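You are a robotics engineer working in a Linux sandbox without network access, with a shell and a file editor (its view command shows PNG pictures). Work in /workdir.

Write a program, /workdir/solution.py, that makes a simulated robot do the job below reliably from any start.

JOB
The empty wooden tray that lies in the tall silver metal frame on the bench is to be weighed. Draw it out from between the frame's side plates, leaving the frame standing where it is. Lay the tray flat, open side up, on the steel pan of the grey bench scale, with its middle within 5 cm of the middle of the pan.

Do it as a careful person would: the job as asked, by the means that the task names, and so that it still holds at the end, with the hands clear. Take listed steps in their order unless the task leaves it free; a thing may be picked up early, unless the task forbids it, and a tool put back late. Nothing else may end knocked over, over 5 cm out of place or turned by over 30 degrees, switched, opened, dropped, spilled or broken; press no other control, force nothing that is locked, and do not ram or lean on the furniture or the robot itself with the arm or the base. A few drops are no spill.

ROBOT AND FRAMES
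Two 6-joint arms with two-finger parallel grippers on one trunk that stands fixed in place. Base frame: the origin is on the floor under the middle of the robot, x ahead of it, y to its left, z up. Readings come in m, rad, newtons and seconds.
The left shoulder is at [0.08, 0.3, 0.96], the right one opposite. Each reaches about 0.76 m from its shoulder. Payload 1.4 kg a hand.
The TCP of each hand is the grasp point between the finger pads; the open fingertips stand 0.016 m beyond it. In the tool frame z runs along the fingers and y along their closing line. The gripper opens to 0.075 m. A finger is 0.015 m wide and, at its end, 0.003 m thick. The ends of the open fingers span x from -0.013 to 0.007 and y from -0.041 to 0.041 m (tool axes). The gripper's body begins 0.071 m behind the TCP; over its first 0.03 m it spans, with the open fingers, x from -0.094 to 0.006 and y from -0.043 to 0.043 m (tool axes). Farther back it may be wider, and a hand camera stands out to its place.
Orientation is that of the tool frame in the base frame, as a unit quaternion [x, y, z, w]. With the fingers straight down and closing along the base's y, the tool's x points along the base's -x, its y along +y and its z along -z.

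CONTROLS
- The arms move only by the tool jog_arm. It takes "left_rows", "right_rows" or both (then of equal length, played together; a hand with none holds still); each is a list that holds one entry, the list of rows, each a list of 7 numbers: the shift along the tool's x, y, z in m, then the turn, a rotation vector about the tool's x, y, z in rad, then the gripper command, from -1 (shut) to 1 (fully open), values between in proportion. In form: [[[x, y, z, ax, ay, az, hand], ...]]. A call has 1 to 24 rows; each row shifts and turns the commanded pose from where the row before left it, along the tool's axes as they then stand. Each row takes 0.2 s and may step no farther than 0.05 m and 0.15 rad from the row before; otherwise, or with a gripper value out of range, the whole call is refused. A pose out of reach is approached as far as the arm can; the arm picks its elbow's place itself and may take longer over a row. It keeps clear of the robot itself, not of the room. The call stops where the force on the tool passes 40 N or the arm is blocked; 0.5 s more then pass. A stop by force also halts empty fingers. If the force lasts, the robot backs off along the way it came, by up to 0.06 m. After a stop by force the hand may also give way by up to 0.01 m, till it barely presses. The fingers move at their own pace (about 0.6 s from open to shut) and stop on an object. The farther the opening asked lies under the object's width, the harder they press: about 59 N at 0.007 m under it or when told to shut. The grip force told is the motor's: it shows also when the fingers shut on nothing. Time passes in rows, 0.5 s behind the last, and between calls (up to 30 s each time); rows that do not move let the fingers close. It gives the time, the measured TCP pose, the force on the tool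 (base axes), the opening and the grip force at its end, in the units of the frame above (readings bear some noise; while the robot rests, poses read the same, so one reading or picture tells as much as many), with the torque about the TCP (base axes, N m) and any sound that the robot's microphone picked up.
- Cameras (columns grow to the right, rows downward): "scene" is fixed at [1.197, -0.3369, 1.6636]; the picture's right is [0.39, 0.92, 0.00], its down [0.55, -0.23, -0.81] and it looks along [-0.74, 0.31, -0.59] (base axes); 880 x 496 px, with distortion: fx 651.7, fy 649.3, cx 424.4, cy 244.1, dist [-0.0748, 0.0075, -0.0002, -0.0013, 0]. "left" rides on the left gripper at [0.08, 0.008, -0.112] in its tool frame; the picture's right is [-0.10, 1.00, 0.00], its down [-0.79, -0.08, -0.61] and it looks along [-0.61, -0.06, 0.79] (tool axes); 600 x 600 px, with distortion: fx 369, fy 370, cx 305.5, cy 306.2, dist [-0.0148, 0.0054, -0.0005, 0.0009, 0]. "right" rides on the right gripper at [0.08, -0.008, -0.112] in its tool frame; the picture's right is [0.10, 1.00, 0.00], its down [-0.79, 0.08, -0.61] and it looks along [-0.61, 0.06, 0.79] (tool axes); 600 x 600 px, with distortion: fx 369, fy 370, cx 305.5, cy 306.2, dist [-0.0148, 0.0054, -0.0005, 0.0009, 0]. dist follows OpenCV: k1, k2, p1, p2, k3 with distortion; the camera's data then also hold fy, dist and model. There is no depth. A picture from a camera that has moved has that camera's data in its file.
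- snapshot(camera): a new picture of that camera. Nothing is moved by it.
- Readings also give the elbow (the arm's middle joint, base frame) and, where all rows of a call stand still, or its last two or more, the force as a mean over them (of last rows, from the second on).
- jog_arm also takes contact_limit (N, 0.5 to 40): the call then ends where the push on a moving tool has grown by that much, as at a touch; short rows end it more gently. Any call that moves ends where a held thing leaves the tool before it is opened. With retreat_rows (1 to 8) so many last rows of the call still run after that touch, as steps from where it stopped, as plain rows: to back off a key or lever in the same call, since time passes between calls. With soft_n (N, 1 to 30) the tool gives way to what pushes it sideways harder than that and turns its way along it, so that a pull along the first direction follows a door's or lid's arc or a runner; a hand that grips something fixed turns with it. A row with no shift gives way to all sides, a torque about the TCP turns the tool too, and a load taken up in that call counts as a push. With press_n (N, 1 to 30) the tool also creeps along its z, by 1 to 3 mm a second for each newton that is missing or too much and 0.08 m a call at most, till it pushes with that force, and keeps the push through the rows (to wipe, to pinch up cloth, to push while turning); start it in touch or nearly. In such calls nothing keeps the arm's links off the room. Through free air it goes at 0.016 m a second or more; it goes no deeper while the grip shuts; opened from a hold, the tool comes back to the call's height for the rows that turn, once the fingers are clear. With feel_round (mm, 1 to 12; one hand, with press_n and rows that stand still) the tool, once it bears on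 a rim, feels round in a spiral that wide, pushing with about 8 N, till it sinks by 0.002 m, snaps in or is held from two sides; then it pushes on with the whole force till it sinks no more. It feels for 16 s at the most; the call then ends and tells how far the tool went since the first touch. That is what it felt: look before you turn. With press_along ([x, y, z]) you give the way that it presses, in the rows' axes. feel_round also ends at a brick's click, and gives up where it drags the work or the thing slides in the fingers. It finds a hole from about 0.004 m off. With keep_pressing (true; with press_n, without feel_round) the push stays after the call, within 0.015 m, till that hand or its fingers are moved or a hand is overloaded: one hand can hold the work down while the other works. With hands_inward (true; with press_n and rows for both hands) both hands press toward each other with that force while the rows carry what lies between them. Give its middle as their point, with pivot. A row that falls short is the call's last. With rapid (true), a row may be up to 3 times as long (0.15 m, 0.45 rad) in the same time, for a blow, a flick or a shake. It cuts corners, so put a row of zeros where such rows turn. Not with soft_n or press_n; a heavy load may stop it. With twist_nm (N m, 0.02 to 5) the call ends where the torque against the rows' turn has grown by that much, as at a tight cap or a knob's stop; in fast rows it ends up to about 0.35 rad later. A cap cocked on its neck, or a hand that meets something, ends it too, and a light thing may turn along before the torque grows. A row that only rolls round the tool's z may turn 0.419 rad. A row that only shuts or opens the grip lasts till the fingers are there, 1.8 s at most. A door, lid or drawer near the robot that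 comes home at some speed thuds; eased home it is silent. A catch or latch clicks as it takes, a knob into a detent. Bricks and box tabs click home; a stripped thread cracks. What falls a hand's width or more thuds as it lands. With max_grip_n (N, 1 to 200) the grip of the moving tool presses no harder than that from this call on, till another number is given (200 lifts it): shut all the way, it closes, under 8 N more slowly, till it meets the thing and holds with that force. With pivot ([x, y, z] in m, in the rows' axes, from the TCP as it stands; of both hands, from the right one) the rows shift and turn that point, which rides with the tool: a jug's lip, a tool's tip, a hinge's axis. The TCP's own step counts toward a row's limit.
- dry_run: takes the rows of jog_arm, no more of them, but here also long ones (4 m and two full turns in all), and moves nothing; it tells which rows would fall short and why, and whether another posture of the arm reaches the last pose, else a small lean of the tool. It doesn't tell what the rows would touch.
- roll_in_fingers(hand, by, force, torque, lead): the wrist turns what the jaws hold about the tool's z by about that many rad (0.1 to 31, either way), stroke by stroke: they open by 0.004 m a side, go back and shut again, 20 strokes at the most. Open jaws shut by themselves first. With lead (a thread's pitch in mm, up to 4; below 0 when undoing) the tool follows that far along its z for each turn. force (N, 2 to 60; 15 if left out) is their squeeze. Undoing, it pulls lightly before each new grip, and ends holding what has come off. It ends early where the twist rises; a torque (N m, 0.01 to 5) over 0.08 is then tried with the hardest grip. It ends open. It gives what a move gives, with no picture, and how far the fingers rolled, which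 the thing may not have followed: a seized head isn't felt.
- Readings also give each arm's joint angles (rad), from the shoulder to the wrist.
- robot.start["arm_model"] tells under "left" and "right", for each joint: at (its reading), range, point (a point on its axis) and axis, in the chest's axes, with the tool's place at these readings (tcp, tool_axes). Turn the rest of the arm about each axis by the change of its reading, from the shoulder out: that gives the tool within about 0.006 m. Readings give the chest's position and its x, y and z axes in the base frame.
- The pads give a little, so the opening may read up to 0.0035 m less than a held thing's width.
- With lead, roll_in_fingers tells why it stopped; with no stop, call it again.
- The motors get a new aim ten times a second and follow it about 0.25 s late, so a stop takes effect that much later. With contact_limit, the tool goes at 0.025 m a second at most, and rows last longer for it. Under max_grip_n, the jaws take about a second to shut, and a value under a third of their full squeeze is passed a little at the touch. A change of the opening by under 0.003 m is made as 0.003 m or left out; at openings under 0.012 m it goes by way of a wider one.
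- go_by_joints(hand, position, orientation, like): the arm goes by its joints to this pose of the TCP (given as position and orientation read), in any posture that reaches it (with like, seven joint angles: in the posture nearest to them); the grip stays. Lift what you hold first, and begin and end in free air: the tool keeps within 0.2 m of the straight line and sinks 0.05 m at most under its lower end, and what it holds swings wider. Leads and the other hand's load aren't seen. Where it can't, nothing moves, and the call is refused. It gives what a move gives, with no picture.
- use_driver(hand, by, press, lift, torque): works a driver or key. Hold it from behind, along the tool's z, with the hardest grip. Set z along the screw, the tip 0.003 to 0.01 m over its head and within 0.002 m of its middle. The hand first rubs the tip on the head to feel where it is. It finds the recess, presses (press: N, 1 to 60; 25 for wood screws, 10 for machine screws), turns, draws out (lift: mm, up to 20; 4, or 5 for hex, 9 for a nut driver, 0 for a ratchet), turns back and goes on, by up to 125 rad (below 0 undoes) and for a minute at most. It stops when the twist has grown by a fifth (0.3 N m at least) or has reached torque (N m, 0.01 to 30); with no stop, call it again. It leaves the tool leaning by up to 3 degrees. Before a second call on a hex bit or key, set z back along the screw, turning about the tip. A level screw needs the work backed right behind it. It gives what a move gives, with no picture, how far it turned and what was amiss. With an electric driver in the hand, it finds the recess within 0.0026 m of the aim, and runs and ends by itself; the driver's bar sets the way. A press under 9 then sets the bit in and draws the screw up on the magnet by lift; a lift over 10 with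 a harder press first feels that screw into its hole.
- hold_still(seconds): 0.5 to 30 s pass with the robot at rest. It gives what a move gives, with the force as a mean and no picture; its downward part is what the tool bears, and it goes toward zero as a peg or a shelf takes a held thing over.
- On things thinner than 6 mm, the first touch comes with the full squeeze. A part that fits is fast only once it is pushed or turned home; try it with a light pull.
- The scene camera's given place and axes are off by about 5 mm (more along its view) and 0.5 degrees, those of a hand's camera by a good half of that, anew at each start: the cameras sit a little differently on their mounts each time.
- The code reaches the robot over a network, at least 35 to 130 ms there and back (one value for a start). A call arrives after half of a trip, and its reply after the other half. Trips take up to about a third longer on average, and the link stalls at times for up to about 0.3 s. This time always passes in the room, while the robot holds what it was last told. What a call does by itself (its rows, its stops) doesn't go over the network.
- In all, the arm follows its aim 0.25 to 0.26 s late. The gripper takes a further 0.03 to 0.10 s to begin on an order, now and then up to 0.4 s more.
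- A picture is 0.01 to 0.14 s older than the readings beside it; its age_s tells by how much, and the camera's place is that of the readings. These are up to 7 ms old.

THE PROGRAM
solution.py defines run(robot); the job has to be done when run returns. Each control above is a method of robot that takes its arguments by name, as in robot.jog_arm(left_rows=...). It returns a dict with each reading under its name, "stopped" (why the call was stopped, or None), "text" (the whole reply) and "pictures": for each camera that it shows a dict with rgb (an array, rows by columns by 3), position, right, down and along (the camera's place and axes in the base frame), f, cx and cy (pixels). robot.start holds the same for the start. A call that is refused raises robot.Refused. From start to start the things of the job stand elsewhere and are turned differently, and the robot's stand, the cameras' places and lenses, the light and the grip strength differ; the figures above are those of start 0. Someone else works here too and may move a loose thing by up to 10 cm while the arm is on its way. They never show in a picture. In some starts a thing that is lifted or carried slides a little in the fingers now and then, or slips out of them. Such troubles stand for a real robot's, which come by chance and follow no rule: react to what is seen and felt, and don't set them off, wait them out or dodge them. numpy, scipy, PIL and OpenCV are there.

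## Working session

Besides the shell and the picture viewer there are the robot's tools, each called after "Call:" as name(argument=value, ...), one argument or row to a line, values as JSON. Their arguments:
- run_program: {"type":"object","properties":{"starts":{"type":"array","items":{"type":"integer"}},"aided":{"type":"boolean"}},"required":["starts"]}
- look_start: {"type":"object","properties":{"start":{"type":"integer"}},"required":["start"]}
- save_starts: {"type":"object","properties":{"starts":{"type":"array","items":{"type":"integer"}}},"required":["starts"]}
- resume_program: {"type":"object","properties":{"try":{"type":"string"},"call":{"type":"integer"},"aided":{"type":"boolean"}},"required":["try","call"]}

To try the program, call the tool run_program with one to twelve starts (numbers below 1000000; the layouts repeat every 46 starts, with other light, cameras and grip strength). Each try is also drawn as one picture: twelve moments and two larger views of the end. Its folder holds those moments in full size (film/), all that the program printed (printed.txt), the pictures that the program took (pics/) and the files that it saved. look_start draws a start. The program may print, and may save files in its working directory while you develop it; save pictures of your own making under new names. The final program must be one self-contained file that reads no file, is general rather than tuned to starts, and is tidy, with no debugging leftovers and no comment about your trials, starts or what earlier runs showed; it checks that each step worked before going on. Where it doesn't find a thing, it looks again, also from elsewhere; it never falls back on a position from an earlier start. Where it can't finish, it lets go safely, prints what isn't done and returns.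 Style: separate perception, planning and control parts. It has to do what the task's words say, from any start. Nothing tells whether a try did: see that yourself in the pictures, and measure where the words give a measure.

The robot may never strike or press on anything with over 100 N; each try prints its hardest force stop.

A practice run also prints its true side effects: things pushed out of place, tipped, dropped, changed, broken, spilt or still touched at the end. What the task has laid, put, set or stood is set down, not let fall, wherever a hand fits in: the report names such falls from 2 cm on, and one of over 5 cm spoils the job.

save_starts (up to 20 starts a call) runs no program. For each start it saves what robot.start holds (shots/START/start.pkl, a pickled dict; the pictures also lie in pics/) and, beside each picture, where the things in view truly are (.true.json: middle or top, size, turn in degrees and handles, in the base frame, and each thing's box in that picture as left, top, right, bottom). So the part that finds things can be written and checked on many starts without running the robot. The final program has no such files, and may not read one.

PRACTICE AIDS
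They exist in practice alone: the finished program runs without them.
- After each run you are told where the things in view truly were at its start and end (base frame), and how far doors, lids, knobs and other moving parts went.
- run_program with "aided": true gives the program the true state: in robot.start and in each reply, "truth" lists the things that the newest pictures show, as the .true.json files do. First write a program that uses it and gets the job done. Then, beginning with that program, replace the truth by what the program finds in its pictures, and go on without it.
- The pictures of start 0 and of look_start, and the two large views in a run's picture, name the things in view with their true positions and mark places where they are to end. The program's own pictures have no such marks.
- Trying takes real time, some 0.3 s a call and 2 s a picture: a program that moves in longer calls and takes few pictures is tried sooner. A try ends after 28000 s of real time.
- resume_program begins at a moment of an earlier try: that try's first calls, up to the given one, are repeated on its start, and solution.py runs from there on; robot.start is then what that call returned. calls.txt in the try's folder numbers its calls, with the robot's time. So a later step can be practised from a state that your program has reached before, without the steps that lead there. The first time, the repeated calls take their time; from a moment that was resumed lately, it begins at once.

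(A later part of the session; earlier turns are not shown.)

```bash
cd /workdir/dev; cat parts/e_job.py
```

```text
# ======================================================================================
# The job
# ======================================================================================

ATTEMPTS = 10
TOLERANCE = 0.05               # of the tray's middle from the pan's, as the job has it
OFF_COURSE = 0.025             # an arm that ends a move this far from its aim was held up
LOWEST_TRAVEL = 0.98
GUIDED = 0.02                  # a tray that reaches this deep into the slot can be pushed back in

# How far the tray may be off its supposed pose: shifts in m, then turns in rad.
FAR_SPREAD = (0.012, 0.012, 0.012, 0.05, 0.05, 0.05)
NEAR_SPREAD = (0.004, 0.004, 0.0015, 0.02, 0.02, 0.02)     # camera's axes; from close by, depth hardly shows
HELD_SPREAD = (0.007, 0.007, 0.007, 0.04, 0.15, 0.04)      # tool's axes; a pinch gives about its closing line


class Job:
    """Look, take the tray, draw it out, carry it, lay it down, and look again till it lies right."""

    def __init__(self, robot):
        self.robot, drive = robot, Drive(robot)
        self.watch, self.planner = Watch(), Planner(robot.start)
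        self.hands = {side: Hand(drive, side, arm.bias) for side, arm in self.planner.arms.items()}
        self.load = Load(drive, self.hands)
        self.failed_grips, self.laid = [], False

    # ---- looking ----

    @property
    def layout(self):
        return self.watch.layout._replace(tray=self.load.tray) if self.load.grips else self.watch.layout

    def picture(self, hand=None):
        """A new picture from a hand's camera, or else from the scene camera."""
        if hand is None:
            return Picture(self.robot.snapshot(camera="scene")["pictures"]["scene"])
        data = self.robot.snapshot(camera=hand.side)["pictures"][hand.side]
        return Picture(data, hand.pose @ inverse(hand.read_pose))

    def own_parts(self):
        """The robot's hands and arms, as things that hide others."""
        hands = [(gripper_solids(hand.opening), hand.pose, 0.008) for hand in self.hands.values()]
        arms = [(self.planner.arms[side].solids(hand.pose), np.eye(4), 0.0) for side, hand in self.hands.items()]
        return hands + arms

    def in_view(self):
        return self.own_parts() + ([([TRAY_BLOCK], self.load.tray, 0.008)] if self.load.grips else [])

    def survey(self):
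        """Find all three things; what the scene camera doesn't show is looked for from each hand."""
        missing = self.watch.survey(self.picture(), self.in_view())
        for side, hand in self.hands.items():
            if missing:
                self.travel(hand, self.planner.arms[side].lookout)
                picture = self.watch.righted(self.picture(hand), self.in_view(), missing)
                missing = self.watch.survey(picture, self.in_view(), missing)
                self.rest(hand)
        if missing:
            raise Setback(f"no camera shows the {' or the '.join(missing)}")

    def align(self, hand, spread):
        """Correct the hand's place by its camera's view of the tray; tells whether that showed."""
        frame, _, tray = self.layout
        attached = [(FRAME, frame, 0.002)] + [(gripper_solids(0.0), other.pose, 0.002) for other in self.load.hands]
        picture = self.picture(hand)
        seen = sight_tray(picture, tray, spread, pose(hand.pose[:3, 3], picture.pose[:3, :3]),
                          [(gripper_solids(hand.opening), hand.pose, 0.002)], attached)
        if seen is not None:
            hand.bias.learn(hand.read_pose, tray @ inverse(seen) @ hand.pose)
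        return seen is not None

    def has_slid(self, picture):
        """Whether the held tray shows off its supposed pose, which is then put right."""
        tray = self.load.tray
        seen = sight_tray(picture, tray, HELD_SPREAD, self.load.hands[0].pose,
                          self.own_parts() + self.watch.in_front_of("tray"))
        slid = seen is not None and np.linalg.norm(apply(seen - tray, TRAY_BLOCK.corners), axis=1).max() > MOVED
        if slid:
            self.load.is_seen_at(seen)
            print("   slid", self.load.hang[:3, 3].round(3), np.degrees(turn_vector(self.load.hang[:3, :3])).round(1))  # DEBUG
        return slid

    # ---- moving an empty hand ----

    @property
    def idle_hands(self):
        return [hand for side, hand in self.hands.items() if side not in self.load.grips]

    def travel(self, hand, goal):
        """Follow a planned route; where the arm is held up, plan anew from there."""
        distance, angle = gap_between(hand.pose, goal)
        if distance < OFF_COURSE and angle < 0.1:
            return
        for _ in range(3):
            tools = {side: other.pose for side, other in self.hands.items()}
            route = self.planner.empty_route(hand.side, tools, goal, self.layout)
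            print("   route", round(route.least, 3))  # DEBUG
            for waypoint in route.poses:
                hand.step_to(waypoint, BRISK)
                if gap_between(hand.pose, waypoint)[0] > OFF_COURSE:
                    break
            else:
                return
        raise Setback(f"the {hand.side} arm is held up on its way")

    def rest(self, hand):
        hand.bias.forget()
        if hand.pose[2, 3] < LOWEST_TRAVEL - 0.04:
            hand.step_to(shifted(hand.pose, (-0.01, 0, LOWEST_TRAVEL - hand.pose[2, 3])), BRISK)
        self.travel(hand, self.planner.arms[hand.side].rest)

    def leave(self, hand):
        """Open one hand and, if it is at the tray, lift it off the wall."""
        self.load.grips.pop(hand.side, None)
        if hand.fingers == SHUT:
            hand.set_fingers(HALF_OPEN)
        tray = self.layout.tray
        if tray is not None and TRAY_BLOCK.distance(apply(inverse(tray), hand.pose[:3, 3])) < 0.018:
            hand.move_to(way_clear(hand.pose), SLOW)

    def withdraw(self):
        """Take the hands that hold nothing off the tray and back to their rest."""
        for hand in self.idle_hands:
            self.leave(hand)
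        for hand in self.idle_hands:
            self.rest(hand)

    # ---- taking hold ----

    def take(self, hand, grip):
        """Bring the fingers over the wall by sight and pinch it."""
        tray = self.layout.tray
        grasp = tray @ grip
        far, near = way_in(tray, grip)
        self.travel(hand, far)
        if not self.load.grips:
            picture = self.picture()
            for name in Layout._fields:
                if self.watch.has_moved(name, picture, self.in_view()):
                    raise Setback(f"the {name} has been moved")
        if not self.align(hand, FAR_SPREAD):
            raise Setback("the hand's camera does not show the tray where it was expected")
        hand.move_to(near, CAREFUL)
        if not self.align(hand, NEAR_SPREAD):
            raise Setback("the tray is no longer in front of the fingers")
        for _ in range(3):
            hand.move_to(grasp, SLOW)
            self.align(hand, NEAR_SPREAD)
            distance, angle = gap_between(hand.pose, grasp)
            if distance < 0.0045 and angle < 0.03:
                break
        if not hand.pinch():
            raise Setback("the fingers did not close on the tray's wall alone")
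        self.load.add(hand, tray)

    def pick_up(self):
        """Take the tray with one hand and, if both are to carry it, draw it far enough for the other."""
        grips = self.planner.choose(self.layout, self.failed_grips)
        if grips is None:
            raise Setback("neither hand can take the tray and bring it to the pan")
        print("   plan", [(side, stance_of(grip).round(3)) for side, grip in grips.items()])  # DEBUG
        self.failed_grips.append(grips)
        for side, grip in grips.items():
            if self.load.grips:
                self.draw(HALF_OUT)
                self.watch.places["tray"] = drawn(self.watch.layout, HALF_OUT)
            self.take(self.hands[side], grip)

    def regrip(self):
        """Take hold again with the hand that slipped off; if the other can finish alone, one try is enough."""
        (side, grip), = self.load.lost.items()
        if self.planner.landing(self.load.grips, self.layout) is not None:
            self.load.lost = {}
        hand = self.hands[side]
        self.leave(hand)
        self.has_slid(self.picture())
        self.travel(hand, way_in(self.load.tray, grip)[0])
        self.has_slid(self.picture(hand))
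        self.take(hand, grip)

    # ---- moving the tray ----

    def slide_to(self, goal):
        self.load.move_to(shifted(goal, (0, 0, 0.003)), SLOW)
        if gap_between(self.load.pose, goal)[0] > 0.013:
            raise Setback("the tray sticks in the slot")

    def draw(self, depth):
        """Pull the tray along the slot till it reaches no deeper than this, making sure that the frame stays."""
        start, goal = self.load.pose, drawn(self.watch.layout, depth)
        length = depth_in_frame(self.layout) - depth
        if length > 0.005:
            for pulled in np.linspace(min(0.03, length), length, int(length / 0.06) + 2):
                self.load.step_to(blend(start, shifted(goal, (0, 0, 0.003)), pulled / length), SLOW)
                if self.watch.has_moved("frame", self.picture(), self.in_view()):
                    raise Setback("the frame came along with the tray")
            self.slide_to(goal)

    def lift(self):
        """Raise the tray off what it lay on, unless it is up already."""
        height = self.watch.layout.tray[2, 3] + FIRST_LIFT
        if self.load.pose[2, 3] < height - 0.01:
            self.load.move_to(levelled(self.load.pose, height), SLOW)

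    def carry_to(self, place):
        """Bring the tray over a place, looking on the way; tells whether it got there with nothing having shifted."""
        looked_at, idle = self.load.pose, {hand.side: hand.pose for hand in self.idle_hands}
        route = self.planner.laden_route(self.load.grips, idle, looked_at, hovering(place), self.layout)
        print("   landing", place[:3, 3].round(3), round(yaw_of(place), 2), round(route.least, 3))  # DEBUG
        for waypoint in route.poses:
            self.load.step_to(waypoint, CAREFUL)
            print("   load", self.load.tray[:3, 3].round(3), np.degrees(turn_vector(self.load.tray[:3, :3])).round(1), "aim", waypoint[:3, 3].round(3))  # DEBUG
            reached = self.load.pose
            if gap_between(reached, waypoint)[0] > 2 * OFF_COURSE:
                return False
            if gap_between(reached, looked_at)[0] > 0.06 or waypoint is route.poses[-1]:
                picture, looked_at = self.picture(), reached
                if self.has_slid(picture):
                    self.load.step_to(levelled(self.load.pose, max(self.load.pose[2, 3], reached[2, 3])), SLOW)
                    return False
                if self.watch.has_moved("scale", picture, self.in_view()):
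                    return False
        return True

    def set_down(self, place):
        """From just over a place, lower the tray till it is borne, and only then let go."""
        self.load.lower_until_borne(self.load.height - place[2, 3] + 0.03)
        self.watch.places["tray"] = self.load.tray
        self.load.release()
        self.withdraw()

    def lay(self, place):
        """From hovering over a place to lying on it."""
        self.load.step_to(hovering(place), SLOW)
        self.load.step_to(shifted(place, (0, 0, 0.018)), SLOW)
        self.set_down(place)

    def deliver(self):
        """From wherever it is held, bring the tray onto the pan, wherever that is by then."""
        self.draw(WHOLLY_OUT)
        self.lift()
        for _ in range(8):
            landing = self.planner.landing(self.load.grips, self.layout)
            if landing is None:
                raise Setback("the pan is out of reach")
            place, leaving = landing
            if not self.carry_to(place):
                continue
            if not leaving:
                self.lay(place)
                self.failed_grips, self.laid = [], True
                return
            self.leave(self.hands[leaving[0]])
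        raise Setback("the tray does not get over the pan")

    def put_back(self):
        """If the held tray is still in the slot, push it back to where it lay last and let go."""
        if self.load.grips and depth_in_frame(self.layout) > GUIDED:
            self.slide_to(self.watch.layout.tray)
            self.set_down(self.watch.layout.tray)

    def set_aside(self):
        """Leave the held tray on a bare part of the bench."""
        self.draw(WHOLLY_OUT)
        self.lift()
        picture = self.picture()
        bare = [place for place in self.planner.refuges(self.load.grips, self.layout)
                if wood_cover(picture, place, self.in_view(), border=0.02) < 0.02]
        if not bare or not any(self.carry_to(bare[0]) for _ in range(3)):
            raise Setback("there is no safe place to leave the tray, so it is still held")
        self.lay(bare[0])

    # ---- the whole ----

    def attempt(self):
        """Carry on from whatever state the last attempt left; tells whether nothing remains to be done."""
        if self.load.lost:
            self.regrip()
        else:
            self.withdraw()
            self.put_back()
        if not self.load.grips:
            self.survey()
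            print("   tray from pan", apply(inverse(self.layout.scale), self.layout.tray[:3, 3]).round(3))  # DEBUG
            if self.laid and off_centre(self.layout) < WELL_CENTRED:
                return True
            self.pick_up()
        self.deliver()
        return False

    def wind_up(self):
        """Let go safely and take a last look; gives what is amiss, or None."""
        try:
            self.withdraw()
            self.put_back()
            if self.load.grips:
                self.set_aside()
            self.survey()
        except Setback as setback:
            return f"the tray is not known to lie on the pan ({setback})"
        return None if off_centre(self.layout) < TOLERANCE else "the tray does not lie on the middle of the pan"

    def do(self):
        """Gives None when the tray lies on the pan, else what is amiss."""
        self.watch.survey(Picture(self.robot.start["pictures"]["scene"]), self.in_view())
        setbacks = collections.Counter()
        for _ in range(ATTEMPTS):
            try:
                if self.attempt():
                    return None
            except Setback as setback:
                print(f"Setback: {setback}.")
                if isinstance(setback, Drop):
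                    self.watch.places["tray"], self.laid = setback.place, False
                setbacks[str(setback)] += 1
                if setbacks[str(setback)] > 3:
                    break
        return self.wind_up()


def run(robot):
    amiss = Job(robot).do()
    print("Done: the tray lies on the pan." if amiss is None else f"Not done: {amiss}.")
```

```bash
cd /workdir/dev; cat parts/b_perc.py
```

```text
# ======================================================================================
# Perception
# ======================================================================================

WOOD_OUTLINE, RIM_CREASE, ANY_EDGE = 0, 1, 2
MOVED = 0.02                   # a thing that is seen this far from its place has been moved

# A fitted place, the share of its marks that lie on an edge, and how many more do so than by chance.
Found = collections.namedtuple("Found", "place share evidence")
# Where the things are: poses in the base frame, None for what has not been found.
Layout = collections.namedtuple("Layout", "frame scale tray")


def strongest(fits):
    return max(fits, key=lambda found: found.evidence)


class Picture:
    """A picture without its lens distortion, with maps of brightness and of wood colour."""

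    def __init__(self, data, correction=np.eye(4)):
        self.focal = np.array([data["f"], data.get("fy", data["f"])], float)
        self.centre = np.array([data["cx"], data["cy"]], float)
        lens = np.array([[self.focal[0], 0, self.centre[0]], [0, self.focal[1], self.centre[1]], [0, 0, 1]])
        rgb = np.asarray(data["rgb"], np.float32)
        self.height, self.width = rgb.shape[:2]
        maps = cv2.initUndistortRectifyMap(lens, np.asarray(data.get("dist", np.zeros(5)), float), None, lens,
                                           (self.width, self.height), cv2.CV_32FC1)
        rgb = cv2.GaussianBlur(cv2.remap(rgb, *maps, cv2.INTER_LINEAR, borderMode=cv2.BORDER_REPLICATE), (0, 0), 0.8)
        self.pose = correction @ pose(data["position"], Rotation.from_matrix(
            np.array([data["right"], data["down"], data["along"]], float).T).as_matrix())
        self.rgb = self._balanced(rgb)
        self.light = np.log(self.rgb.mean(axis=2) + 12.0)
        self.wood = self._wood_colour(self.rgb)

    @staticmethod
    def _balanced(rgb):
        """The picture with its grey surfaces made neutral and of middle brightness."""
        some = rgb[::4, ::4].reshape(-1, 3) + 1.0
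        level = some.mean(axis=1)
        some = some[(level > np.percentile(level, 35)) & (level < 235)]
        warmth = np.log(some[:, 0] / some[:, 2])
        grey = np.median(some[warmth < np.percentile(warmth, 20) + 0.2], axis=0)
        return (rgb * (115.0 / grey)).astype(np.float32)

    @staticmethod
    def _wood_colour(rgb):
        """0 to 1: orange-brown, as against grey, yellow tape and red or orange paint."""
        red, green, blue = np.log(rgb + 4.0).transpose(2, 0, 1)
        warmth = red - blue
        hue = (red - green) / np.maximum(warmth, 0.3)
        return (np.clip((warmth - 0.18) / 0.42, 0, 1) * np.clip((hue - 0.14) / 0.1, 0, 1)
                * np.clip((0.72 - hue) / 0.1, 0, 1)).astype(np.float32)

    def project(self, points):
        """Pixels of points given in the camera's axes."""
        return points[..., :2] / np.maximum(points[..., 2:], 0.02) * self.focal + self.centre

    def shows(self, pixels, border=4):
        return ((pixels[..., 0] > border) & (pixels[..., 0] < self.width - 1 - border)
                & (pixels[..., 1] > border) & (pixels[..., 1] < self.height - 1 - border))

    def edge_maps(self, kind, slack):
        """For 16 directions, 0 to 1: a step up that way within about `slack` pixels."""
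        source, full = (self.wood, 0.1) if kind == WOOD_OUTLINE else (self.light, 0.035)
        source = cv2.GaussianBlur(source, (0, 0), 0.8)
        gx, gy = (cv2.Sobel(source, cv2.CV_32F, *order) / 8 for order in ((1, 0), (0, 1)))
        disc = cv2.getStructuringElement(cv2.MORPH_ELLIPSE, (2 * slack + 1, 2 * slack + 1))
        maps = []
        for angle in np.arange(16) * np.pi / 8:
            c, s = float(np.cos(angle)), float(np.sin(angle))
            step = gx * c + gy * s
            step = np.abs(step) if kind == ANY_EDGE else step
            step = np.clip((step - 1.8 * np.abs(gy * c - gx * s)) / full, 0, 1)
            maps.append(cv2.GaussianBlur(cv2.dilate(step, disc), (0, 0), 0.3 + 0.6 * slack))
        maps = np.array(maps)
        return maps - 0.5 * maps.mean(axis=0)


def lookup(image, pixels):
    flat = pixels.reshape(len(pixels), -1, 2).astype(np.float32)
    return cv2.remap(image, flat[..., 0], flat[..., 1], cv2.INTER_LINEAR,
                     borderMode=cv2.BORDER_REPLICATE).reshape(pixels.shape[:-1])


class Marks:
    """Points on a thing's edges: place, edge direction, the way to the bright or wooden side, kind."""

    def __init__(self, lines, spacing):
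        rows = [np.r_[a + t * (b - a), (b - a) / np.linalg.norm(b - a), inward, kind]
                for a, b, inward, kind in lines
                for n in [max(2, int(round(np.linalg.norm(b - a) / spacing)))]
                for t in (np.arange(n) + 0.5) / n]
        self.table = np.array(rows).reshape(-1, 10)

    points = property(lambda self: self.table[:, :3])
    kinds = property(lambda self: self.table[:, 9].astype(int))

    def keep(self, chosen):
        self.table = self.table[chosen]
        return self

    def in_picture(self, picture, seen_as):
        """Pixels and unit normals (to the bright or wooden side) for a pose in the camera's axes."""
        here, along, inward = (picture.project(apply(seen_as, self.points + 1e-3 * step))
                               for step in (0.0, self.table[:, 3:6], self.table[:, 6:9]))
        normal = (along - here)[:, ::-1] * (1, -1)
        normal /= np.linalg.norm(normal, axis=1, keepdims=True) + 1e-12
        return here, normal * np.where((normal * (inward - here)).sum(axis=1) < 0, -1, 1)[:, None]


def worth(pixels, normals, kinds):
    """What each mark counts for: metal edges that fall together in the picture share their evidence."""
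    if ANY_EDGE not in kinds:
        return np.ones(len(kinds))
    apart = pixels[:, None] - pixels
    across = (apart * normals).sum(axis=2) ** 2
    along = (apart ** 2).sum(axis=2) - across
    return 2 / (np.exp(-across / 8 - along / 128) * (normals @ normals.T) ** 8).sum(axis=1).clip(1)


def hidden(solids, place, eye, points, grown):
    """Which points (base frame) the solids of a thing at this place hide from the eye."""
    back = inverse(place)
    eye, points = apply(back, eye), apply(back, points)
    return np.any([solid.hides(eye, points, grown) for solid in solids], axis=0)


def tray_lines(eye):
    """The tray's outline and the creases beside its bright rim, for an eye given in its own axes."""
    lines, up = [], np.array([0, 0, 1.0])
    for a, b, one, two in TRAY_BLOCK.edges:
        facing = [normal @ (eye - a) > 0 for normal in (one, two)]
        if facing[0] != facing[1]:
            lines.append((a, b, -(one + two), WOOD_OUTLINE))
        elif facing[0] and max(one[2], two[2]) > 0.5:
            lines.append((a, b, up - one - two, RIM_CREASE))
    for a, b, one, two in box(*[(-h, h) for h in TRAY_HALF - (TRAY_WALL, TRAY_WALL, 0)]).edges:
        outward = one + two - up
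        if max(one[2], two[2]) > 0.5 and eye[2] > a[2] and outward @ (eye - a) < -0.02:
            lines.append((a, b, outward, RIM_CREASE))
    return lines


def solid_lines(solids, eye, outline_only=False):
    """The longer edges of solids that are turned toward the eye."""
    return [(a, b, -(one + two), ANY_EDGE) for solid in solids for a, b, one, two in solid.edges
            for facing in [int(one @ (eye - a) > 0) + int(two @ (eye - a) > 0)]
            if np.linalg.norm(b - a) > 0.025 and (facing == 1 or facing == 2 and not outline_only)]


def scale_lines(eye):
    return solid_lines(SCALE[:3], eye) + solid_lines([SCALE[3], SCALE_SCREEN], eye, outline_only=True)


class Model:
    """What a thing should look like from a given place."""

    def __init__(self, solids, lines, spacing, kind, spread):
        self.solids, self.lines, self.spacing, self.kind, self.spread = solids, lines, spacing, kind, spread

    def marks(self, place, camera, others=(), coarseness=1.0):
        """The marks in view; others are (solids, place, margin) of things that may hide them."""
        eye = camera[:3, 3]
        marks = Marks(self.lines(apply(inverse(place), eye)), self.spacing * coarseness)
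        points = apply(place, marks.points)
        covered = hidden(self.solids, place, eye, points, -0.0004)
        for solids, where, margin in others:
            covered |= hidden(solids, where, eye, points, margin)
        return marks.keep(~covered)

    def main_marks(self, place, camera, others, coarseness):
        """Fewer marks, of the model's own kind only, for a search."""
        marks = self.marks(place, camera, others, coarseness)
        return marks.keep(marks.kinds == self.kind)


LEVEL_SPREAD = (0.03, 0.03, 0.003, 0.008, 0.008, 0.15)
TRAY_MODEL = Model(TRAY, tray_lines, 0.005, WOOD_OUTLINE, LEVEL_SPREAD)
FRAME_MODEL = Model(FRAME, lambda eye: solid_lines(FRAME, eye), 0.012, ANY_EDGE, LEVEL_SPREAD)
SCALE_MODEL = Model(SCALE, scale_lines, 0.012, ANY_EDGE, (0.03, 0.03, 0.004, 0.008, 0.02, 0.15))


def edge_scores(picture, maps, marks, seen_as, trials):
    """Sum of the edge evidence at the marks for each of many poses near `seen_as` (camera axes)."""
    middles, normals = marks.in_picture(picture, seen_as)
    weights = worth(middles, normals, marks.kinds)
    direction = np.round(np.arctan2(normals[:, 1], normals[:, 0]) / (np.pi / 8)).astype(int) % 16
    trials = trials.astype(np.float32)
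    points = marks.points.astype(np.float32) @ trials[:, :3, :3].transpose(0, 2, 1) + trials[:, None, :3, 3]
    pixels = picture.project(points)
    inside = picture.shows(pixels, 2)
    column, row = (np.where(inside, pixels[..., k] + 0.5, 0).astype(np.int32) for k in (0, 1))
    return (maps[direction, row, column] * inside) @ weights


def find_steps(picture, pixels, normals, kinds, reach):
    """For each mark, how far along its normal the likeliest step lies, and how clear that is (0 to 1)."""
    offsets = np.arange(-reach - 1, reach + 1.01, 0.5)
    tangents = normals[:, ::-1] * (1, -1)
    grid = (pixels[:, None, None] + offsets[None, :, None, None] * normals[:, None, None]
            + np.array([-2.0, 0.0, 2.0])[None, None, :, None] * tangents[:, None, None])
    light, wood = (lookup(image, grid).mean(axis=2) for image in (picture.light, picture.wood))
    light, wood = ((profile[:, 4:] - profile[:, :-4]) / 2 for profile in (light, wood))
    offsets = offsets[2:-2]
    kinds = kinds[:, None]
    strength = np.where(kinds == WOOD_OUTLINE, np.maximum(wood, 0) / 0.12,
                        np.where(kinds == RIM_CREASE, np.maximum(light, 0), np.abs(light)) / 0.05)
    peak = np.zeros_like(strength, bool)
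    peak[:, 1:-1] = (strength[:, 1:-1] >= strength[:, :-2]) & (strength[:, 1:-1] > strength[:, 2:])
    best = (np.minimum(strength, 1.3) * peak * np.exp(-0.5 * (offsets / (0.8 * reach)) ** 2)).argmax(axis=1)
    best = np.clip(best, 1, len(offsets) - 2)
    left, middle, right = (strength[np.arange(len(best)), best + k] for k in (-1, 0, 1))
    refine = np.clip(0.5 * (left - right) / np.minimum(left - 2 * middle + right, -1e-6), -0.5, 0.5)
    clear = np.clip((middle - 0.2) / 0.6, 0, 1) * peak[np.arange(len(best)), best]
    return offsets[best] + 0.5 * refine, clear


def change_to(other, place, pivot):
    """The shift and the turn, in a pivot's axes, that bring a thing from one place to another."""
    step = inverse(pivot) @ other @ inverse(place) @ pivot
    return np.r_[step[:3, 3], turn_vector(step[:3, :3])]


def fit(picture, model, place, spread, others, start=None, pivot=None, reaches=(8, 5, 3, 3, 2)):
    """Move a thing till its edges lie on those of the picture.

    `place` is where it is expected, `spread` how sure that is (shifts in m and turns in rad, in
    the axes of the pose `pivot`), `start` where to begin. `others` gives, for a place of the
    thing, what may hide it.
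    """
    pivot = place if pivot is None else pivot
    to_camera, own = inverse(picture.pose), inverse(pivot) @ place

    def moved(change):
        return pivot @ pose(change[:3], turn(change[3:])) @ own

    change = np.zeros(6) if start is None else change_to(start, place, pivot)
    stiffness = np.diag(1.0 / np.asarray(spread, float) ** 2)
    for reach in reaches:
        now = moved(change)
        marks = model.marks(now, picture.pose, others(now))
        pixels, normals = marks.in_picture(picture, to_camera @ now)
        inside = picture.shows(pixels) & (apply(to_camera @ now, marks.points)[:, 2] > 0.03)
        if inside.sum() < 12:
            return Found(now, 0.0, 0.0)
        marks, pixels, normals = marks.keep(inside), pixels[inside], normals[inside]
        offsets, clear = find_steps(picture, pixels, normals, marks.kinds, reach)
        goals, counts = (pixels * normals).sum(axis=1) + offsets, worth(pixels, normals, marks.kinds)

        def misses(trial):
            return (picture.project(apply(to_camera @ moved(trial), marks.points)) * normals).sum(axis=1) - goals

        slopes = np.array([(misses(change + 1e-5 * unit) - misses(change)) / 1e-5 for unit in np.eye(6)]).T
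        for _ in range(5):
            miss = misses(change)
            weights = counts * clear / (1 + (miss / (0.4 * reach)) ** 2) ** 2 / 2.0 ** 2
            change = change - np.linalg.solve(slopes.T @ (slopes * weights[:, None]) + stiffness,
                                              slopes.T @ (weights * miss) + stiffness @ change)
    pixels, normals = marks.in_picture(picture, to_camera @ moved(change))
    agreed = []
    for aside in (0, -11, -7, 7, 11):
        offsets, clear = find_steps(picture, pixels + aside * normals, normals, marks.kinds, 2)
        agreed.append(clear * (np.abs(offsets) < 1.3))
    beyond_chance = agreed[0] - np.mean(agreed[1:], axis=0)
    return Found(moved(change), float(np.average(agreed[0], weights=counts)), float(counts @ beyond_chance))


def search_flat(picture, model, height, xs, ys, yaws, others, count):
    """The best few separate places for a thing standing level, by a sweep over a grid."""
    to_camera, maps = inverse(picture.pose), picture.edge_maps(model.kind, 2)
    scores = np.zeros((len(xs), len(ys), len(yaws)))
    patches = [np.array_split(np.arange(len(axis)), max(1, int(np.ptp(axis) / 0.25))) for axis in (xs, ys)]
    for rows, columns, k in itertools.product(*patches, range(len(yaws))):
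        place = flat_pose(xs[rows].mean(), ys[columns].mean(), height, yaws[k])
        marks = model.main_marks(place, picture.pose, others, 2.0)
        trials = np.tile(place, (len(rows) * len(columns), 1, 1))
        trials[:, :2, 3] = list(itertools.product(xs[rows], ys[columns]))
        patch = edge_scores(picture, maps, marks, to_camera @ place, to_camera @ trials)
        scores[rows[0]:rows[-1] + 1, columns[0]:columns[-1] + 1, k] = patch.reshape(len(rows), len(columns))
    places = []
    for _ in range(count):
        i, j, k = np.unravel_index(scores.argmax(), scores.shape)
        places.append(flat_pose(xs[i], ys[j], height, yaws[k]))
        scores[np.ix_(np.abs(xs - xs[i]) < 0.02, np.abs(ys - ys[j]) < 0.02, np.abs(yaws - yaws[k]) < 0.2)] = -np.inf
    return places


def fit_flat(picture, model, place, others, start=None):
    return fit(picture, model, place, model.spread, lambda _: others, start, reaches=(6, 4, 3, 2))


def locate_flat(picture, model, middle, extent, others, count=6):
    """The best fit of a level thing within an extent (x, y, yaw) either side of a pose."""
    x, y, height = middle[:3, 3]
    xs, ys, yaws = (centre + step * np.arange(-round(size / step), round(size / step) + 1) for centre, size, step
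                    in zip((x, y, yaw_of(middle)), extent, (0.01, 0.01, np.radians(5))))
    best = strongest(fit_flat(picture, model, place, others)
                     for place in search_flat(picture, model, height, xs, ys, yaws, others, count))
    scatter = np.minimum(model.spread, np.repeat((0.008, 0.04), 3))
    for change in np.random.default_rng(0).normal(size=(14, 6)) * scatter:
        start = best.place @ pose(change[:3], turn(change[3:]))
        best = strongest([best, fit_flat(picture, model, levelled(start, height), others, start)])
    return best


def locate_near(picture, model, place, spread, pivot, others, tries=5):
    """The best fit, free in all six ways, of a thing that is expected near a place; arguments as for `fit`."""
    random, spread = np.random.default_rng(0), np.asarray(spread, float)
    to_camera, own = inverse(picture.pose), inverse(pivot) @ place
    all_maps = {slack: picture.edge_maps(model.kind, slack) for slack in (7, 3)}

    def places(changes):
        steps = np.tile(np.eye(4), (len(changes), 1, 1))
        steps[:, :3, :3], steps[:, :3, 3] = Rotation.from_rotvec(changes[:, 3:]).as_matrix(), changes[:, :3]
        return pivot @ steps @ own

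    def ranked(changes, slack, near):
        marks = model.main_marks(near, picture.pose, others(near), 1.5)
        scores = edge_scores(picture, all_maps[slack], marks, to_camera @ near, to_camera @ places(changes))
        return changes[np.argsort(0.5 * ((changes / spread) ** 2).sum(axis=1) - scores)]

    def merit(found):
        return found.evidence * found.share - 0.5 * ((change_to(found.place, place, pivot) / spread) ** 2).sum()

    def fits_from(changes):
        return [fit(picture, model, place, spread, others, start, pivot) for start in places(np.array(changes))]

    starts = [np.zeros(6)]
    for change in ranked(random.normal(size=(6000, 6)) * spread * 1.2, 7, place)[:tries]:
        for scatter, slack in ((0.4, 7), (0.25, 3), (0.12, 3)):
            nearby = np.r_[[change], change + random.normal(size=(700, 6)) * spread * scatter]
            change = ranked(nearby, slack, places(change[None])[0])[0]
        starts.append(change)
    best = max(fits_from(starts), key=merit)
    nearby = change_to(best.place, place, pivot) + random.normal(size=(tries, 6)) * spread * 0.25
    return max(best, *fits_from(nearby), key=merit)


def wood_cover(picture, place, others, border=-0.014):
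    """How much of what shows of a tray's top at this place, grown by a border, has the colour of wood."""
    xs, ys = (np.linspace(-1, 1, count) * (half + border) for half, count in zip(TRAY_HALF, (12, 7)))
    points = apply(place, list(itertools.product(xs, ys, [0.008])))
    pixels = picture.project(apply(inverse(picture.pose), points))
    seen = picture.shows(pixels)
    for solids, where, margin in others:
        seen &= ~hidden(solids, where, picture.pose[:3, 3], points, margin)
    return float(lookup(picture.wood, pixels[seen]).mean()) if seen.sum() > 5 else np.nan


def sight_tray(picture, place, spread, pivot, fixed, attached=()):
    """The tray's pose, in any attitude, or None if it doesn't show near the expected place.

    Of the things that may hide it, the attached ones are taken to be as far off their places as it is.
    """
    def others(trial):
        return fixed + [(solids, trial @ inverse(place) @ where, margin) for solids, where, margin in attached]

    found = locate_near(picture, TRAY_MODEL, place, spread, pivot, others)
    print("   sight", round(found.share, 2), round(found.evidence), found.place[:3, 3].round(3), np.degrees(turn_vector(found.place[:3, :3] @ place[:3, :3].T)).round(1), ((found.place - place)[:3, 3] * 1e3).round(1))  # DEBUG
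    sure = found.share > 0.55 and found.evidence > 50 or found.share > 0.75 and found.evidence > 20
    return found.place if sure else None


class Watch:
    """Keeps track of the frame, the scale and the tray in pictures that show the bench."""

    STANDING = {"frame": (FRAME_MODEL, BENCH_TOP), "scale": (SCALE_MODEL, BENCH_TOP + PAN_HEIGHT)}

    def __init__(self):
        self.places = {}

    @property
    def layout(self):
        """The places as last seen; a tray in the slot tells the frame's line better than its own edges."""
        frame, scale = (levelled(self.places[name], height) if name in self.places else None
                        for name, (_, height) in self.STANDING.items())
        tray = self.places.get("tray")
        if frame is not None and tray is not None and abs(tray[:3, 0] @ frame[:3, 0]) > 0.95:
            along, aside, _ = apply(inverse(tray), frame[:3, 3])
            if abs(along) < 0.13 and abs(aside) < 0.025:
                frame = levelled(tray @ pose((along, 0, 0)), BENCH_TOP)
        if frame is not None and frame[0, 0] < 0:
            frame = frame @ flat_pose(0, 0, 0, np.pi)
        return Layout(frame, scale, tray)

    def survey(self, picture, others, names=Layout._fields):
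        """Search the bench for the named things; gives the names of those that don't show."""
        missing = []
        for name in names:
            place = self._find(name, picture, others, widely=True)
            if place is None:
                missing.append(name)
            else:
                self.places[name] = place
        return missing

    def has_moved(self, name, picture, others):
        """Whether a thing now shows beside its known place, which is then given up for the new one."""
        place = self._find(name, picture, others, widely=False)
        print("   ", name, "moved by", None if place is None else ((place - self.places[name])[:3, 3] * 1e3).round(1))  # DEBUG
        moved = place is not None and gap_between(place, self.places[name])[0] > MOVED
        if moved:
            self.places[name] = place
        return moved

    def righted(self, picture, others, missing):
        """A hand camera's picture, its pose put right by the standing thing of sure place that shows best in it."""
        evidence, correction = 30, np.eye(4)
        for name, (model, _) in self.STANDING.items():
            if name not in missing:
                hiding = others + self.in_front_of(name)
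                found = locate_near(picture, model, self.places[name], np.repeat((0.008, 0.05), 3), picture.pose,
                                    lambda _: hiding, tries=12)
                print("   righted by", name, round(found.share, 2), round(found.evidence), np.round(gap_between(found.place, self.places[name]), 3))  # DEBUG
                if found.share > 0.42 and found.evidence > evidence:
                    evidence, correction = found.evidence, self.places[name] @ inverse(found.place)
        picture.pose = correction @ picture.pose
        return picture

    def in_front_of(self, name):
        """The other known things, as they may hide the named one."""
        shapes = {"frame": FRAME if name == "tray" else [FRAME_BLOCK], "scale": SCALE}
        return [(solids, self.places[other], 0.002) for other, solids in shapes.items()
                if other != name and other in self.places]

    def _find(self, name, picture, others, widely):
        others = others + self.in_front_of(name)
        if name == "tray":
            return self._find_tray(picture, others)
        return self._find_standing(name, picture, others, widely)

    def _find_standing(self, name, picture, others, widely):
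        """The frame or the scale: where it last stood, near there, or anywhere on the bench."""
        (model, height), fits = self.STANDING[name], []
        if name in self.places:
            last = levelled(self.places[name], height)
            same = fit_flat(picture, model, last, others)
            near = locate_flat(picture, model, last, (0.12, 0.12, 0.35), others, 4)
            found = same if same.evidence > 0.75 * near.evidence else near
            if found.share > 0.42 and found.evidence > 22:
                fits.append(found)
        for swing in (0.7, np.pi) if widely else ():
            found = locate_flat(picture, model, pose((0.62, 0.05, height)), (0.33, 0.65, swing), others, 8)
            if found.share > 0.42 and found.evidence > 35:
                fits.append(found)
            if fits:
                break
        return strongest(fits).place if fits else None

    def _find_tray(self, picture, others):
        """The tray lying level in the frame, on the pan, or on the bench near where it was last."""
        searches = {"frame": (LEDGE_HEIGHT, (0.12, 0.03, 0.17)), "scale": (PAN_HEIGHT, (0.12, 0.12, np.pi / 2)),
                    "tray": (0.0, (0.15, 0.15, np.pi / 2))}
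        fits = []
        for name, (support, extent) in searches.items():
            if name in self.places:
                height = BENCH_TOP + support + TRAY_HALF[2]
                found = locate_flat(picture, TRAY_MODEL, levelled(self.places[name], height), extent, others, 4)
                print("   tray fit", found.place[:3, 3].round(3), round(found.share, 2), round(found.evidence), round(wood_cover(picture, found.place, others), 2))  # DEBUG
                if found.share > 0.4 and found.evidence > 30 and wood_cover(picture, found.place, others) > 0.4:
                    fits.append(found._replace(place=levelled(found.place, height)))
        if not fits:
            return None
        place = max(fits, key=lambda found: found.share).place
        if "frame" in self.places:
            along, aside, _ = apply(inverse(self.places["frame"]), place[:3, 3])
            if abs(along) < FRAME_HALF[0] + TRAY_HALF[0] / 2 and abs(aside) < 0.03:
                return levelled(place, BENCH_TOP + LEDGE_HEIGHT + TRAY_HALF[2])
        return place
```

```bash
cd /workdir/dev; cat dbg.py fault.py t5.py lg.sh lib.py; ls ../runs | tail -20
```

```text
import builtins as _b
np.set_printoptions(precision=4, suppress=True, linewidth=200)
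_log = open('dbg.txt', 'w')
def print(*a):
    t = ' '.join(' '.join(map(str, a)).replace('array', '').split())
    _log.write(t + '\n'); _log.flush()
    if not (isinstance(a[0], str) and a[0][:1] in ' #'): _b.print(t)
class _Spy:
    def __init__(s, r): s.r = r; s.start = r.start; s.Refused = r.Refused; s.n = 0
    def jog_arm(s, **k):
        r = s.r.jog_arm(**k); s.n += 1; out = []
        for h in ('left', 'right'):
            if h + '_rows' in k:
                t = pose(r[h + '_position'], Rotation.from_quat(r[h + '_orientation']).as_matrix())
                out += [f"{h[0]}{len(k[h + '_rows'][0])}", stance_of(t).round(3), 'F', np.round(r[h + '_force']).astype(int), 'o', r[h + '_opening'], round(r[h + '_gripper_force'])]
        print(f"#{s.n} t={r['time']}", *out, r['stopped'] or '', [l for l in r['text'].split('\n') if 'sound' in l or 'heard' in l or 'short' in l or 'clear of' in l] or '')
        return r
    def snapshot(s, **k):
        r = s.r.snapshot(**k); s.n += 1
        print(f"#{s.n} snap", k['camera'], *[f"{t['name'].split()[-1]} {t.get('centre', t.get('top'))} {t['yaw']} {t.get('tilt')}" for t in r.get('truth', []) if t['name'] in ('empty wooden tray',)])
        return r
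    def __getattr__(s, n): return getattr(s.r, n)
_run = run
def run(robot):
    for t in robot.start.get('truth', []):
        if t['name'] == 'empty wooden tray':
            for k, f in globals().get('FAULTS', {}).items():
                if np.allclose(k, t['centre'][:2], atol=0.0012): FAULT.update(f)
    _run(_Spy(robot))

# ---- fault injection for practice
_check = Load.play
def _play(self, rows):
    _check(self, rows)
    f = FAULT.get('slip')
    if f and f['when'](self):
        del FAULT['slip']; side = f.get('side'); side = list(self.grips)[0] if side == 'ANY' else side; R = self.drive.robot
        print('INJECT', side, f.get('droop'))
        if side:
            hand = self.all_hands[side]; hand.set_fingers(HALF_OPEN); hand.step_to(shifted(hand.pose, (0, 0, 0.024)), SLOW); hand.set_fingers(SHUT)
        if f.get('droop'):
            for other in self.grips:
                if other != side:
                    R.jog_arm(**{other + '_rows': [[[0, 0, 0, 0, 0, 0, -1]] * f['droop'][1]]}, max_grip_n=f['droop'][0])
                    self.drive.reading = R.jog_arm(**{other + '_rows': [[[0, 0, 0, 0, 0, 0, -1]] * 3]}, max_grip_n=200)
        self.check()
Load.play = _play
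_find = Watch._find
def _blind(self, name, picture, others, widely):
    if name in FAULT.get('blind', ()) and picture.width > 700: return None
    return _find(self, name, picture, others, widely)
Watch._find = _blind
_take = Job.take
def _take2(self, hand, grip):
    if FAULT.get('second') and self.load.grips:
        FAULT['second'] -= 1
        self.travel(hand, way_in(self.layout.tray, grip)[0])
        raise Setback('INJECTED second hand fails')
    _take(self, hand, grip)
Job.take = _take2
_landing = Planner.landing
Planner.landing = lambda self, grips, layout: None if FAULT.get('no_landing') else _landing(self, grips, layout)
_lub = Load.lower_until_borne
def _lub2(self, depth):
    R = self.drive.robot; aided = 'truth' in R.start
    if aided: R.snapshot(camera='scene')
    _lub(self, depth)
    if aided: R.snapshot(camera='scene')
Load.lower_until_borne = _lub2
FAULT = {}
from vis import *
import sys,builtins
names='play reach upper mast stand bench tL tR frame pan post'.split()
verbose='-v' in sys.argv; args=[a for a in sys.argv[1:] if a!='-v']
import vis
if not verbose: vis.print=lambda *a:None
for s in (map(int,args) if args else range(34)):
    tr,pan,_=L.truth(s); P=Planner(L.load(s))
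    lay=Layout(pose([*tr[:2],.88]),pose(pan),pose(tr+[0,0,.0005]))
    t0=time.time(); G=P.choose(lay); dt=time.time()-t0
    if G is None: print(s,tr,'NONE'); continue
    nm=[side[0]+'.'+n for side in G for n in names]+['apart']
    way=pickup_way(lay)
    r1=P.laden_room(G,subdivided(way[1:],4),lay,False).min(0)
    down,leaving=P.landing(G,lay); goal=hovering(down); spot=inverse(lay.scale)@down
    R=P.laden_route(G,{},way[-1],goal,lay)
    f=lambda r:' '.join(f'{n}:{v*1e3:.0f}' for n,v in zip(nm,r) if v<0.02 and n[2:] not in('bench',) and not(n[2:]=='frame' and v>.012))
    r3=P.laden_room(G,subdivided([way[-1]]+R.poses,8),lay).min(0)
    fin=''
    if leaving:
        G1={k:v for k,v in G.items() if k not in leaving}; d1=inverse(lay.scale)@P.landing(G1,lay._replace(tray=goal))[0]; fin=f'{leaving[0][0]} off, then {(d1[:2,3]*1e3).round()} {np.degrees(yaw_of(d1)):.0f}'
    print(s,tr[:2],*[f"{side[0]}({g[0]*100:.0f},{g[1]*100:.0f} h{np.degrees(g[3]):.0f} p{np.degrees(g[4]):.0f})" for side,X in G.items() for g in [stance_of(X)]],'yaw',round(np.degrees(yaw_of(spot))),(spot[:2,3]*1e3).round(),fin,'| pull',f(r1),'| route %.2f'%R.cost,f(r3),'%.0fs'%dt,flush=True)
#!/bin/bash
# lg.sh RUN from-pattern count : compact log
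grep -v "tray fit\|^route\|^option" /workdir/runs/$1/dbg.txt | sed -E 's/ F \[[^]]*\]//g; s/ t=[0-9.]+//; s/out of reach, approached as far as the arm can//' | awk -v p="$2" '$0~p{f=1} f' | head -${3:-80} | cut -c1-${4:-170}
import pickle,json,cv2,numpy as np
from scipy.spatial.transform import Rotation as Rot
def load(s): return pickle.load(open(f'/workdir/shots/{s}/start.pkl','rb'))
def truth(s):
    T={}
    for c in ['scene','left','right']:
        for t in json.load(open(f'/workdir/shots/{s}/pics/000_{c}.true.json'))['things']: T.setdefault(t['name'],t)
    tr=np.array(T['empty wooden tray']['centre'])
    pan=np.array(T['bench scale pan']['top']) if 'bench scale pan' in T else tr+[0.06,0.33,0.088]
    return tr,pan,T
def KR(p):
    K=np.array([[p['f'],0,p['cx']],[0,p.get('fy',p['f']),p['cy']],[0,0,1.]])
    return K,np.array([p['right'],p['down'],p['along']],float),np.array(p['position'],float),np.array(p.get('dist',[0]*5),float)
def proj(p,X):
    K,R,c,d=KR(p); Y=(np.atleast_2d(X)-c)@R.T
    return cv2.projectPoints(Y.reshape(-1,1,3),np.zeros(3),np.zeros(3),K,d)[0].reshape(-1,2)
def ray(p,uv):
    K,R,c,d=KR(p); n=cv2.undistortPoints(np.array(uv,float).reshape(-1,1,2),K,d).reshape(-1,2)
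    v=np.c_[n,np.ones(len(n))]@R
    return c,v/np.linalg.norm(v,axis=1)[:,None]
def onz(p,uv,z):
    c,v=ray(p,uv); return c+v*((z-c[2])/v[:,2])[:,None]
def tri(obs):
    A=np.zeros((3,3));b=np.zeros(3)
    for p,uv in obs:
        c,v=ray(p,uv);v=v[0];M=np.eye(3)-np.outer(v,v);A+=M;b+=M@c
    return np.linalg.solve(A,b)

class Arm:
    def __init__(s,start,hand):
        m=start['arm_model'][hand]; k=[0,1,3,4,5,6]
        s.at=np.array(m['at'])[k]; s.rng=np.array(m['range'])[k]
        c=np.array(start['chest position'])
        s.pt=np.array(m['point'])[k]+c; s.ax=np.array(m['axis'])[k]; s.ax/=np.linalg.norm(s.ax,axis=1)[:,None]
        s.tcp=np.array(m['tcp'])+c; s.R0=np.array(m['tool_axes']).T
    def fk(s,q):
        R=np.eye(3);t=np.zeros(3);pts=[];axs=[]
        for i in range(6):
            pts.append(R@s.pt[i]+t);axs.append(R@s.ax[i])
            Ri=cv2.Rodrigues(s.ax[i]*(q[i]-s.at[i]))[0]
            t=t+R@(s.pt[i]-Ri@s.pt[i]);R=R@Ri
        return R@s.tcp+t,R@s.R0,np.array(pts),np.array(axs)
    def ik(s,p,R,q=None,it=60):
        q=s.at.copy() if q is None else q.copy()
        for _ in range(it):
            P,Q,pts,axs=s.fk(q)
            e=np.r_[p-P,0.3*cv2.Rodrigues(R@Q.T)[0].ravel()]
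            if np.linalg.norm(e)<1e-4: break
            J=np.r_[np.cross(axs,P-pts).T,0.3*axs.T]
            dq=J.T@np.linalg.solve(J@J.T+1e-4*np.eye(6),e)
            dq*=min(1,0.4/max(abs(dq).max(),1e-9))
            q=np.clip(q+dq,s.rng[:,0],s.rng[:,1])
        return q,np.linalg.norm(e)
    def margin(s,q): return np.minimum(q-s.rng[:,0],s.rng[:,1]-q).min()
def rx(a): return Rot.from_rotvec([a,0,0]).as_matrix()
def ry(a): return Rot.from_rotvec([0,a,0]).as_matrix()
def rz(a): return Rot.from_rotvec([0,0,a]).as_matrix()
DOWN=np.diag([-1.,1,-1])

def getpic(run,name):
    p=json.load(open(f'/workdir/runs/{run}/pics/{name}.json')); p['rgb']=cv2.imread(f'/workdir/runs/{run}/pics/{name}.png')[:,:,::-1].copy(); return p
def boxedges(c,h):
    C=np.array([[x,y,z] for x in(-1,1) for y in(-1,1) for z in(-1,1)])
    return [(c+C[i]*h,c+C[j]*h) for i in range(8) for j in range(i) if (C[i]!=C[j]).sum()==1]
def draw(im,p,edges,col,k=1,o=(0,0)):
    for a,b in edges:
        u=(proj(p,np.linspace(a,b,8))+0.5-o)*k-0.5
        cv2.polylines(im,[np.round(u*16).astype(np.int32)],False,col,1,cv2.LINE_AA,4)
def onplane(p,uv,ax,val):
    c,v=ray(p,uv); return c+v*((val-c[ax])/v[:,ax])[:,None]
029_start78
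030_start54
030_start58
030_start60
030_start63
030_start64
030_start66
030_start68
030_start73
030_start74
030_start77
031_start1
031_start10
031_start15
031_start2
031_start24
031_start4
032_start10
032_start2
032_start69
```

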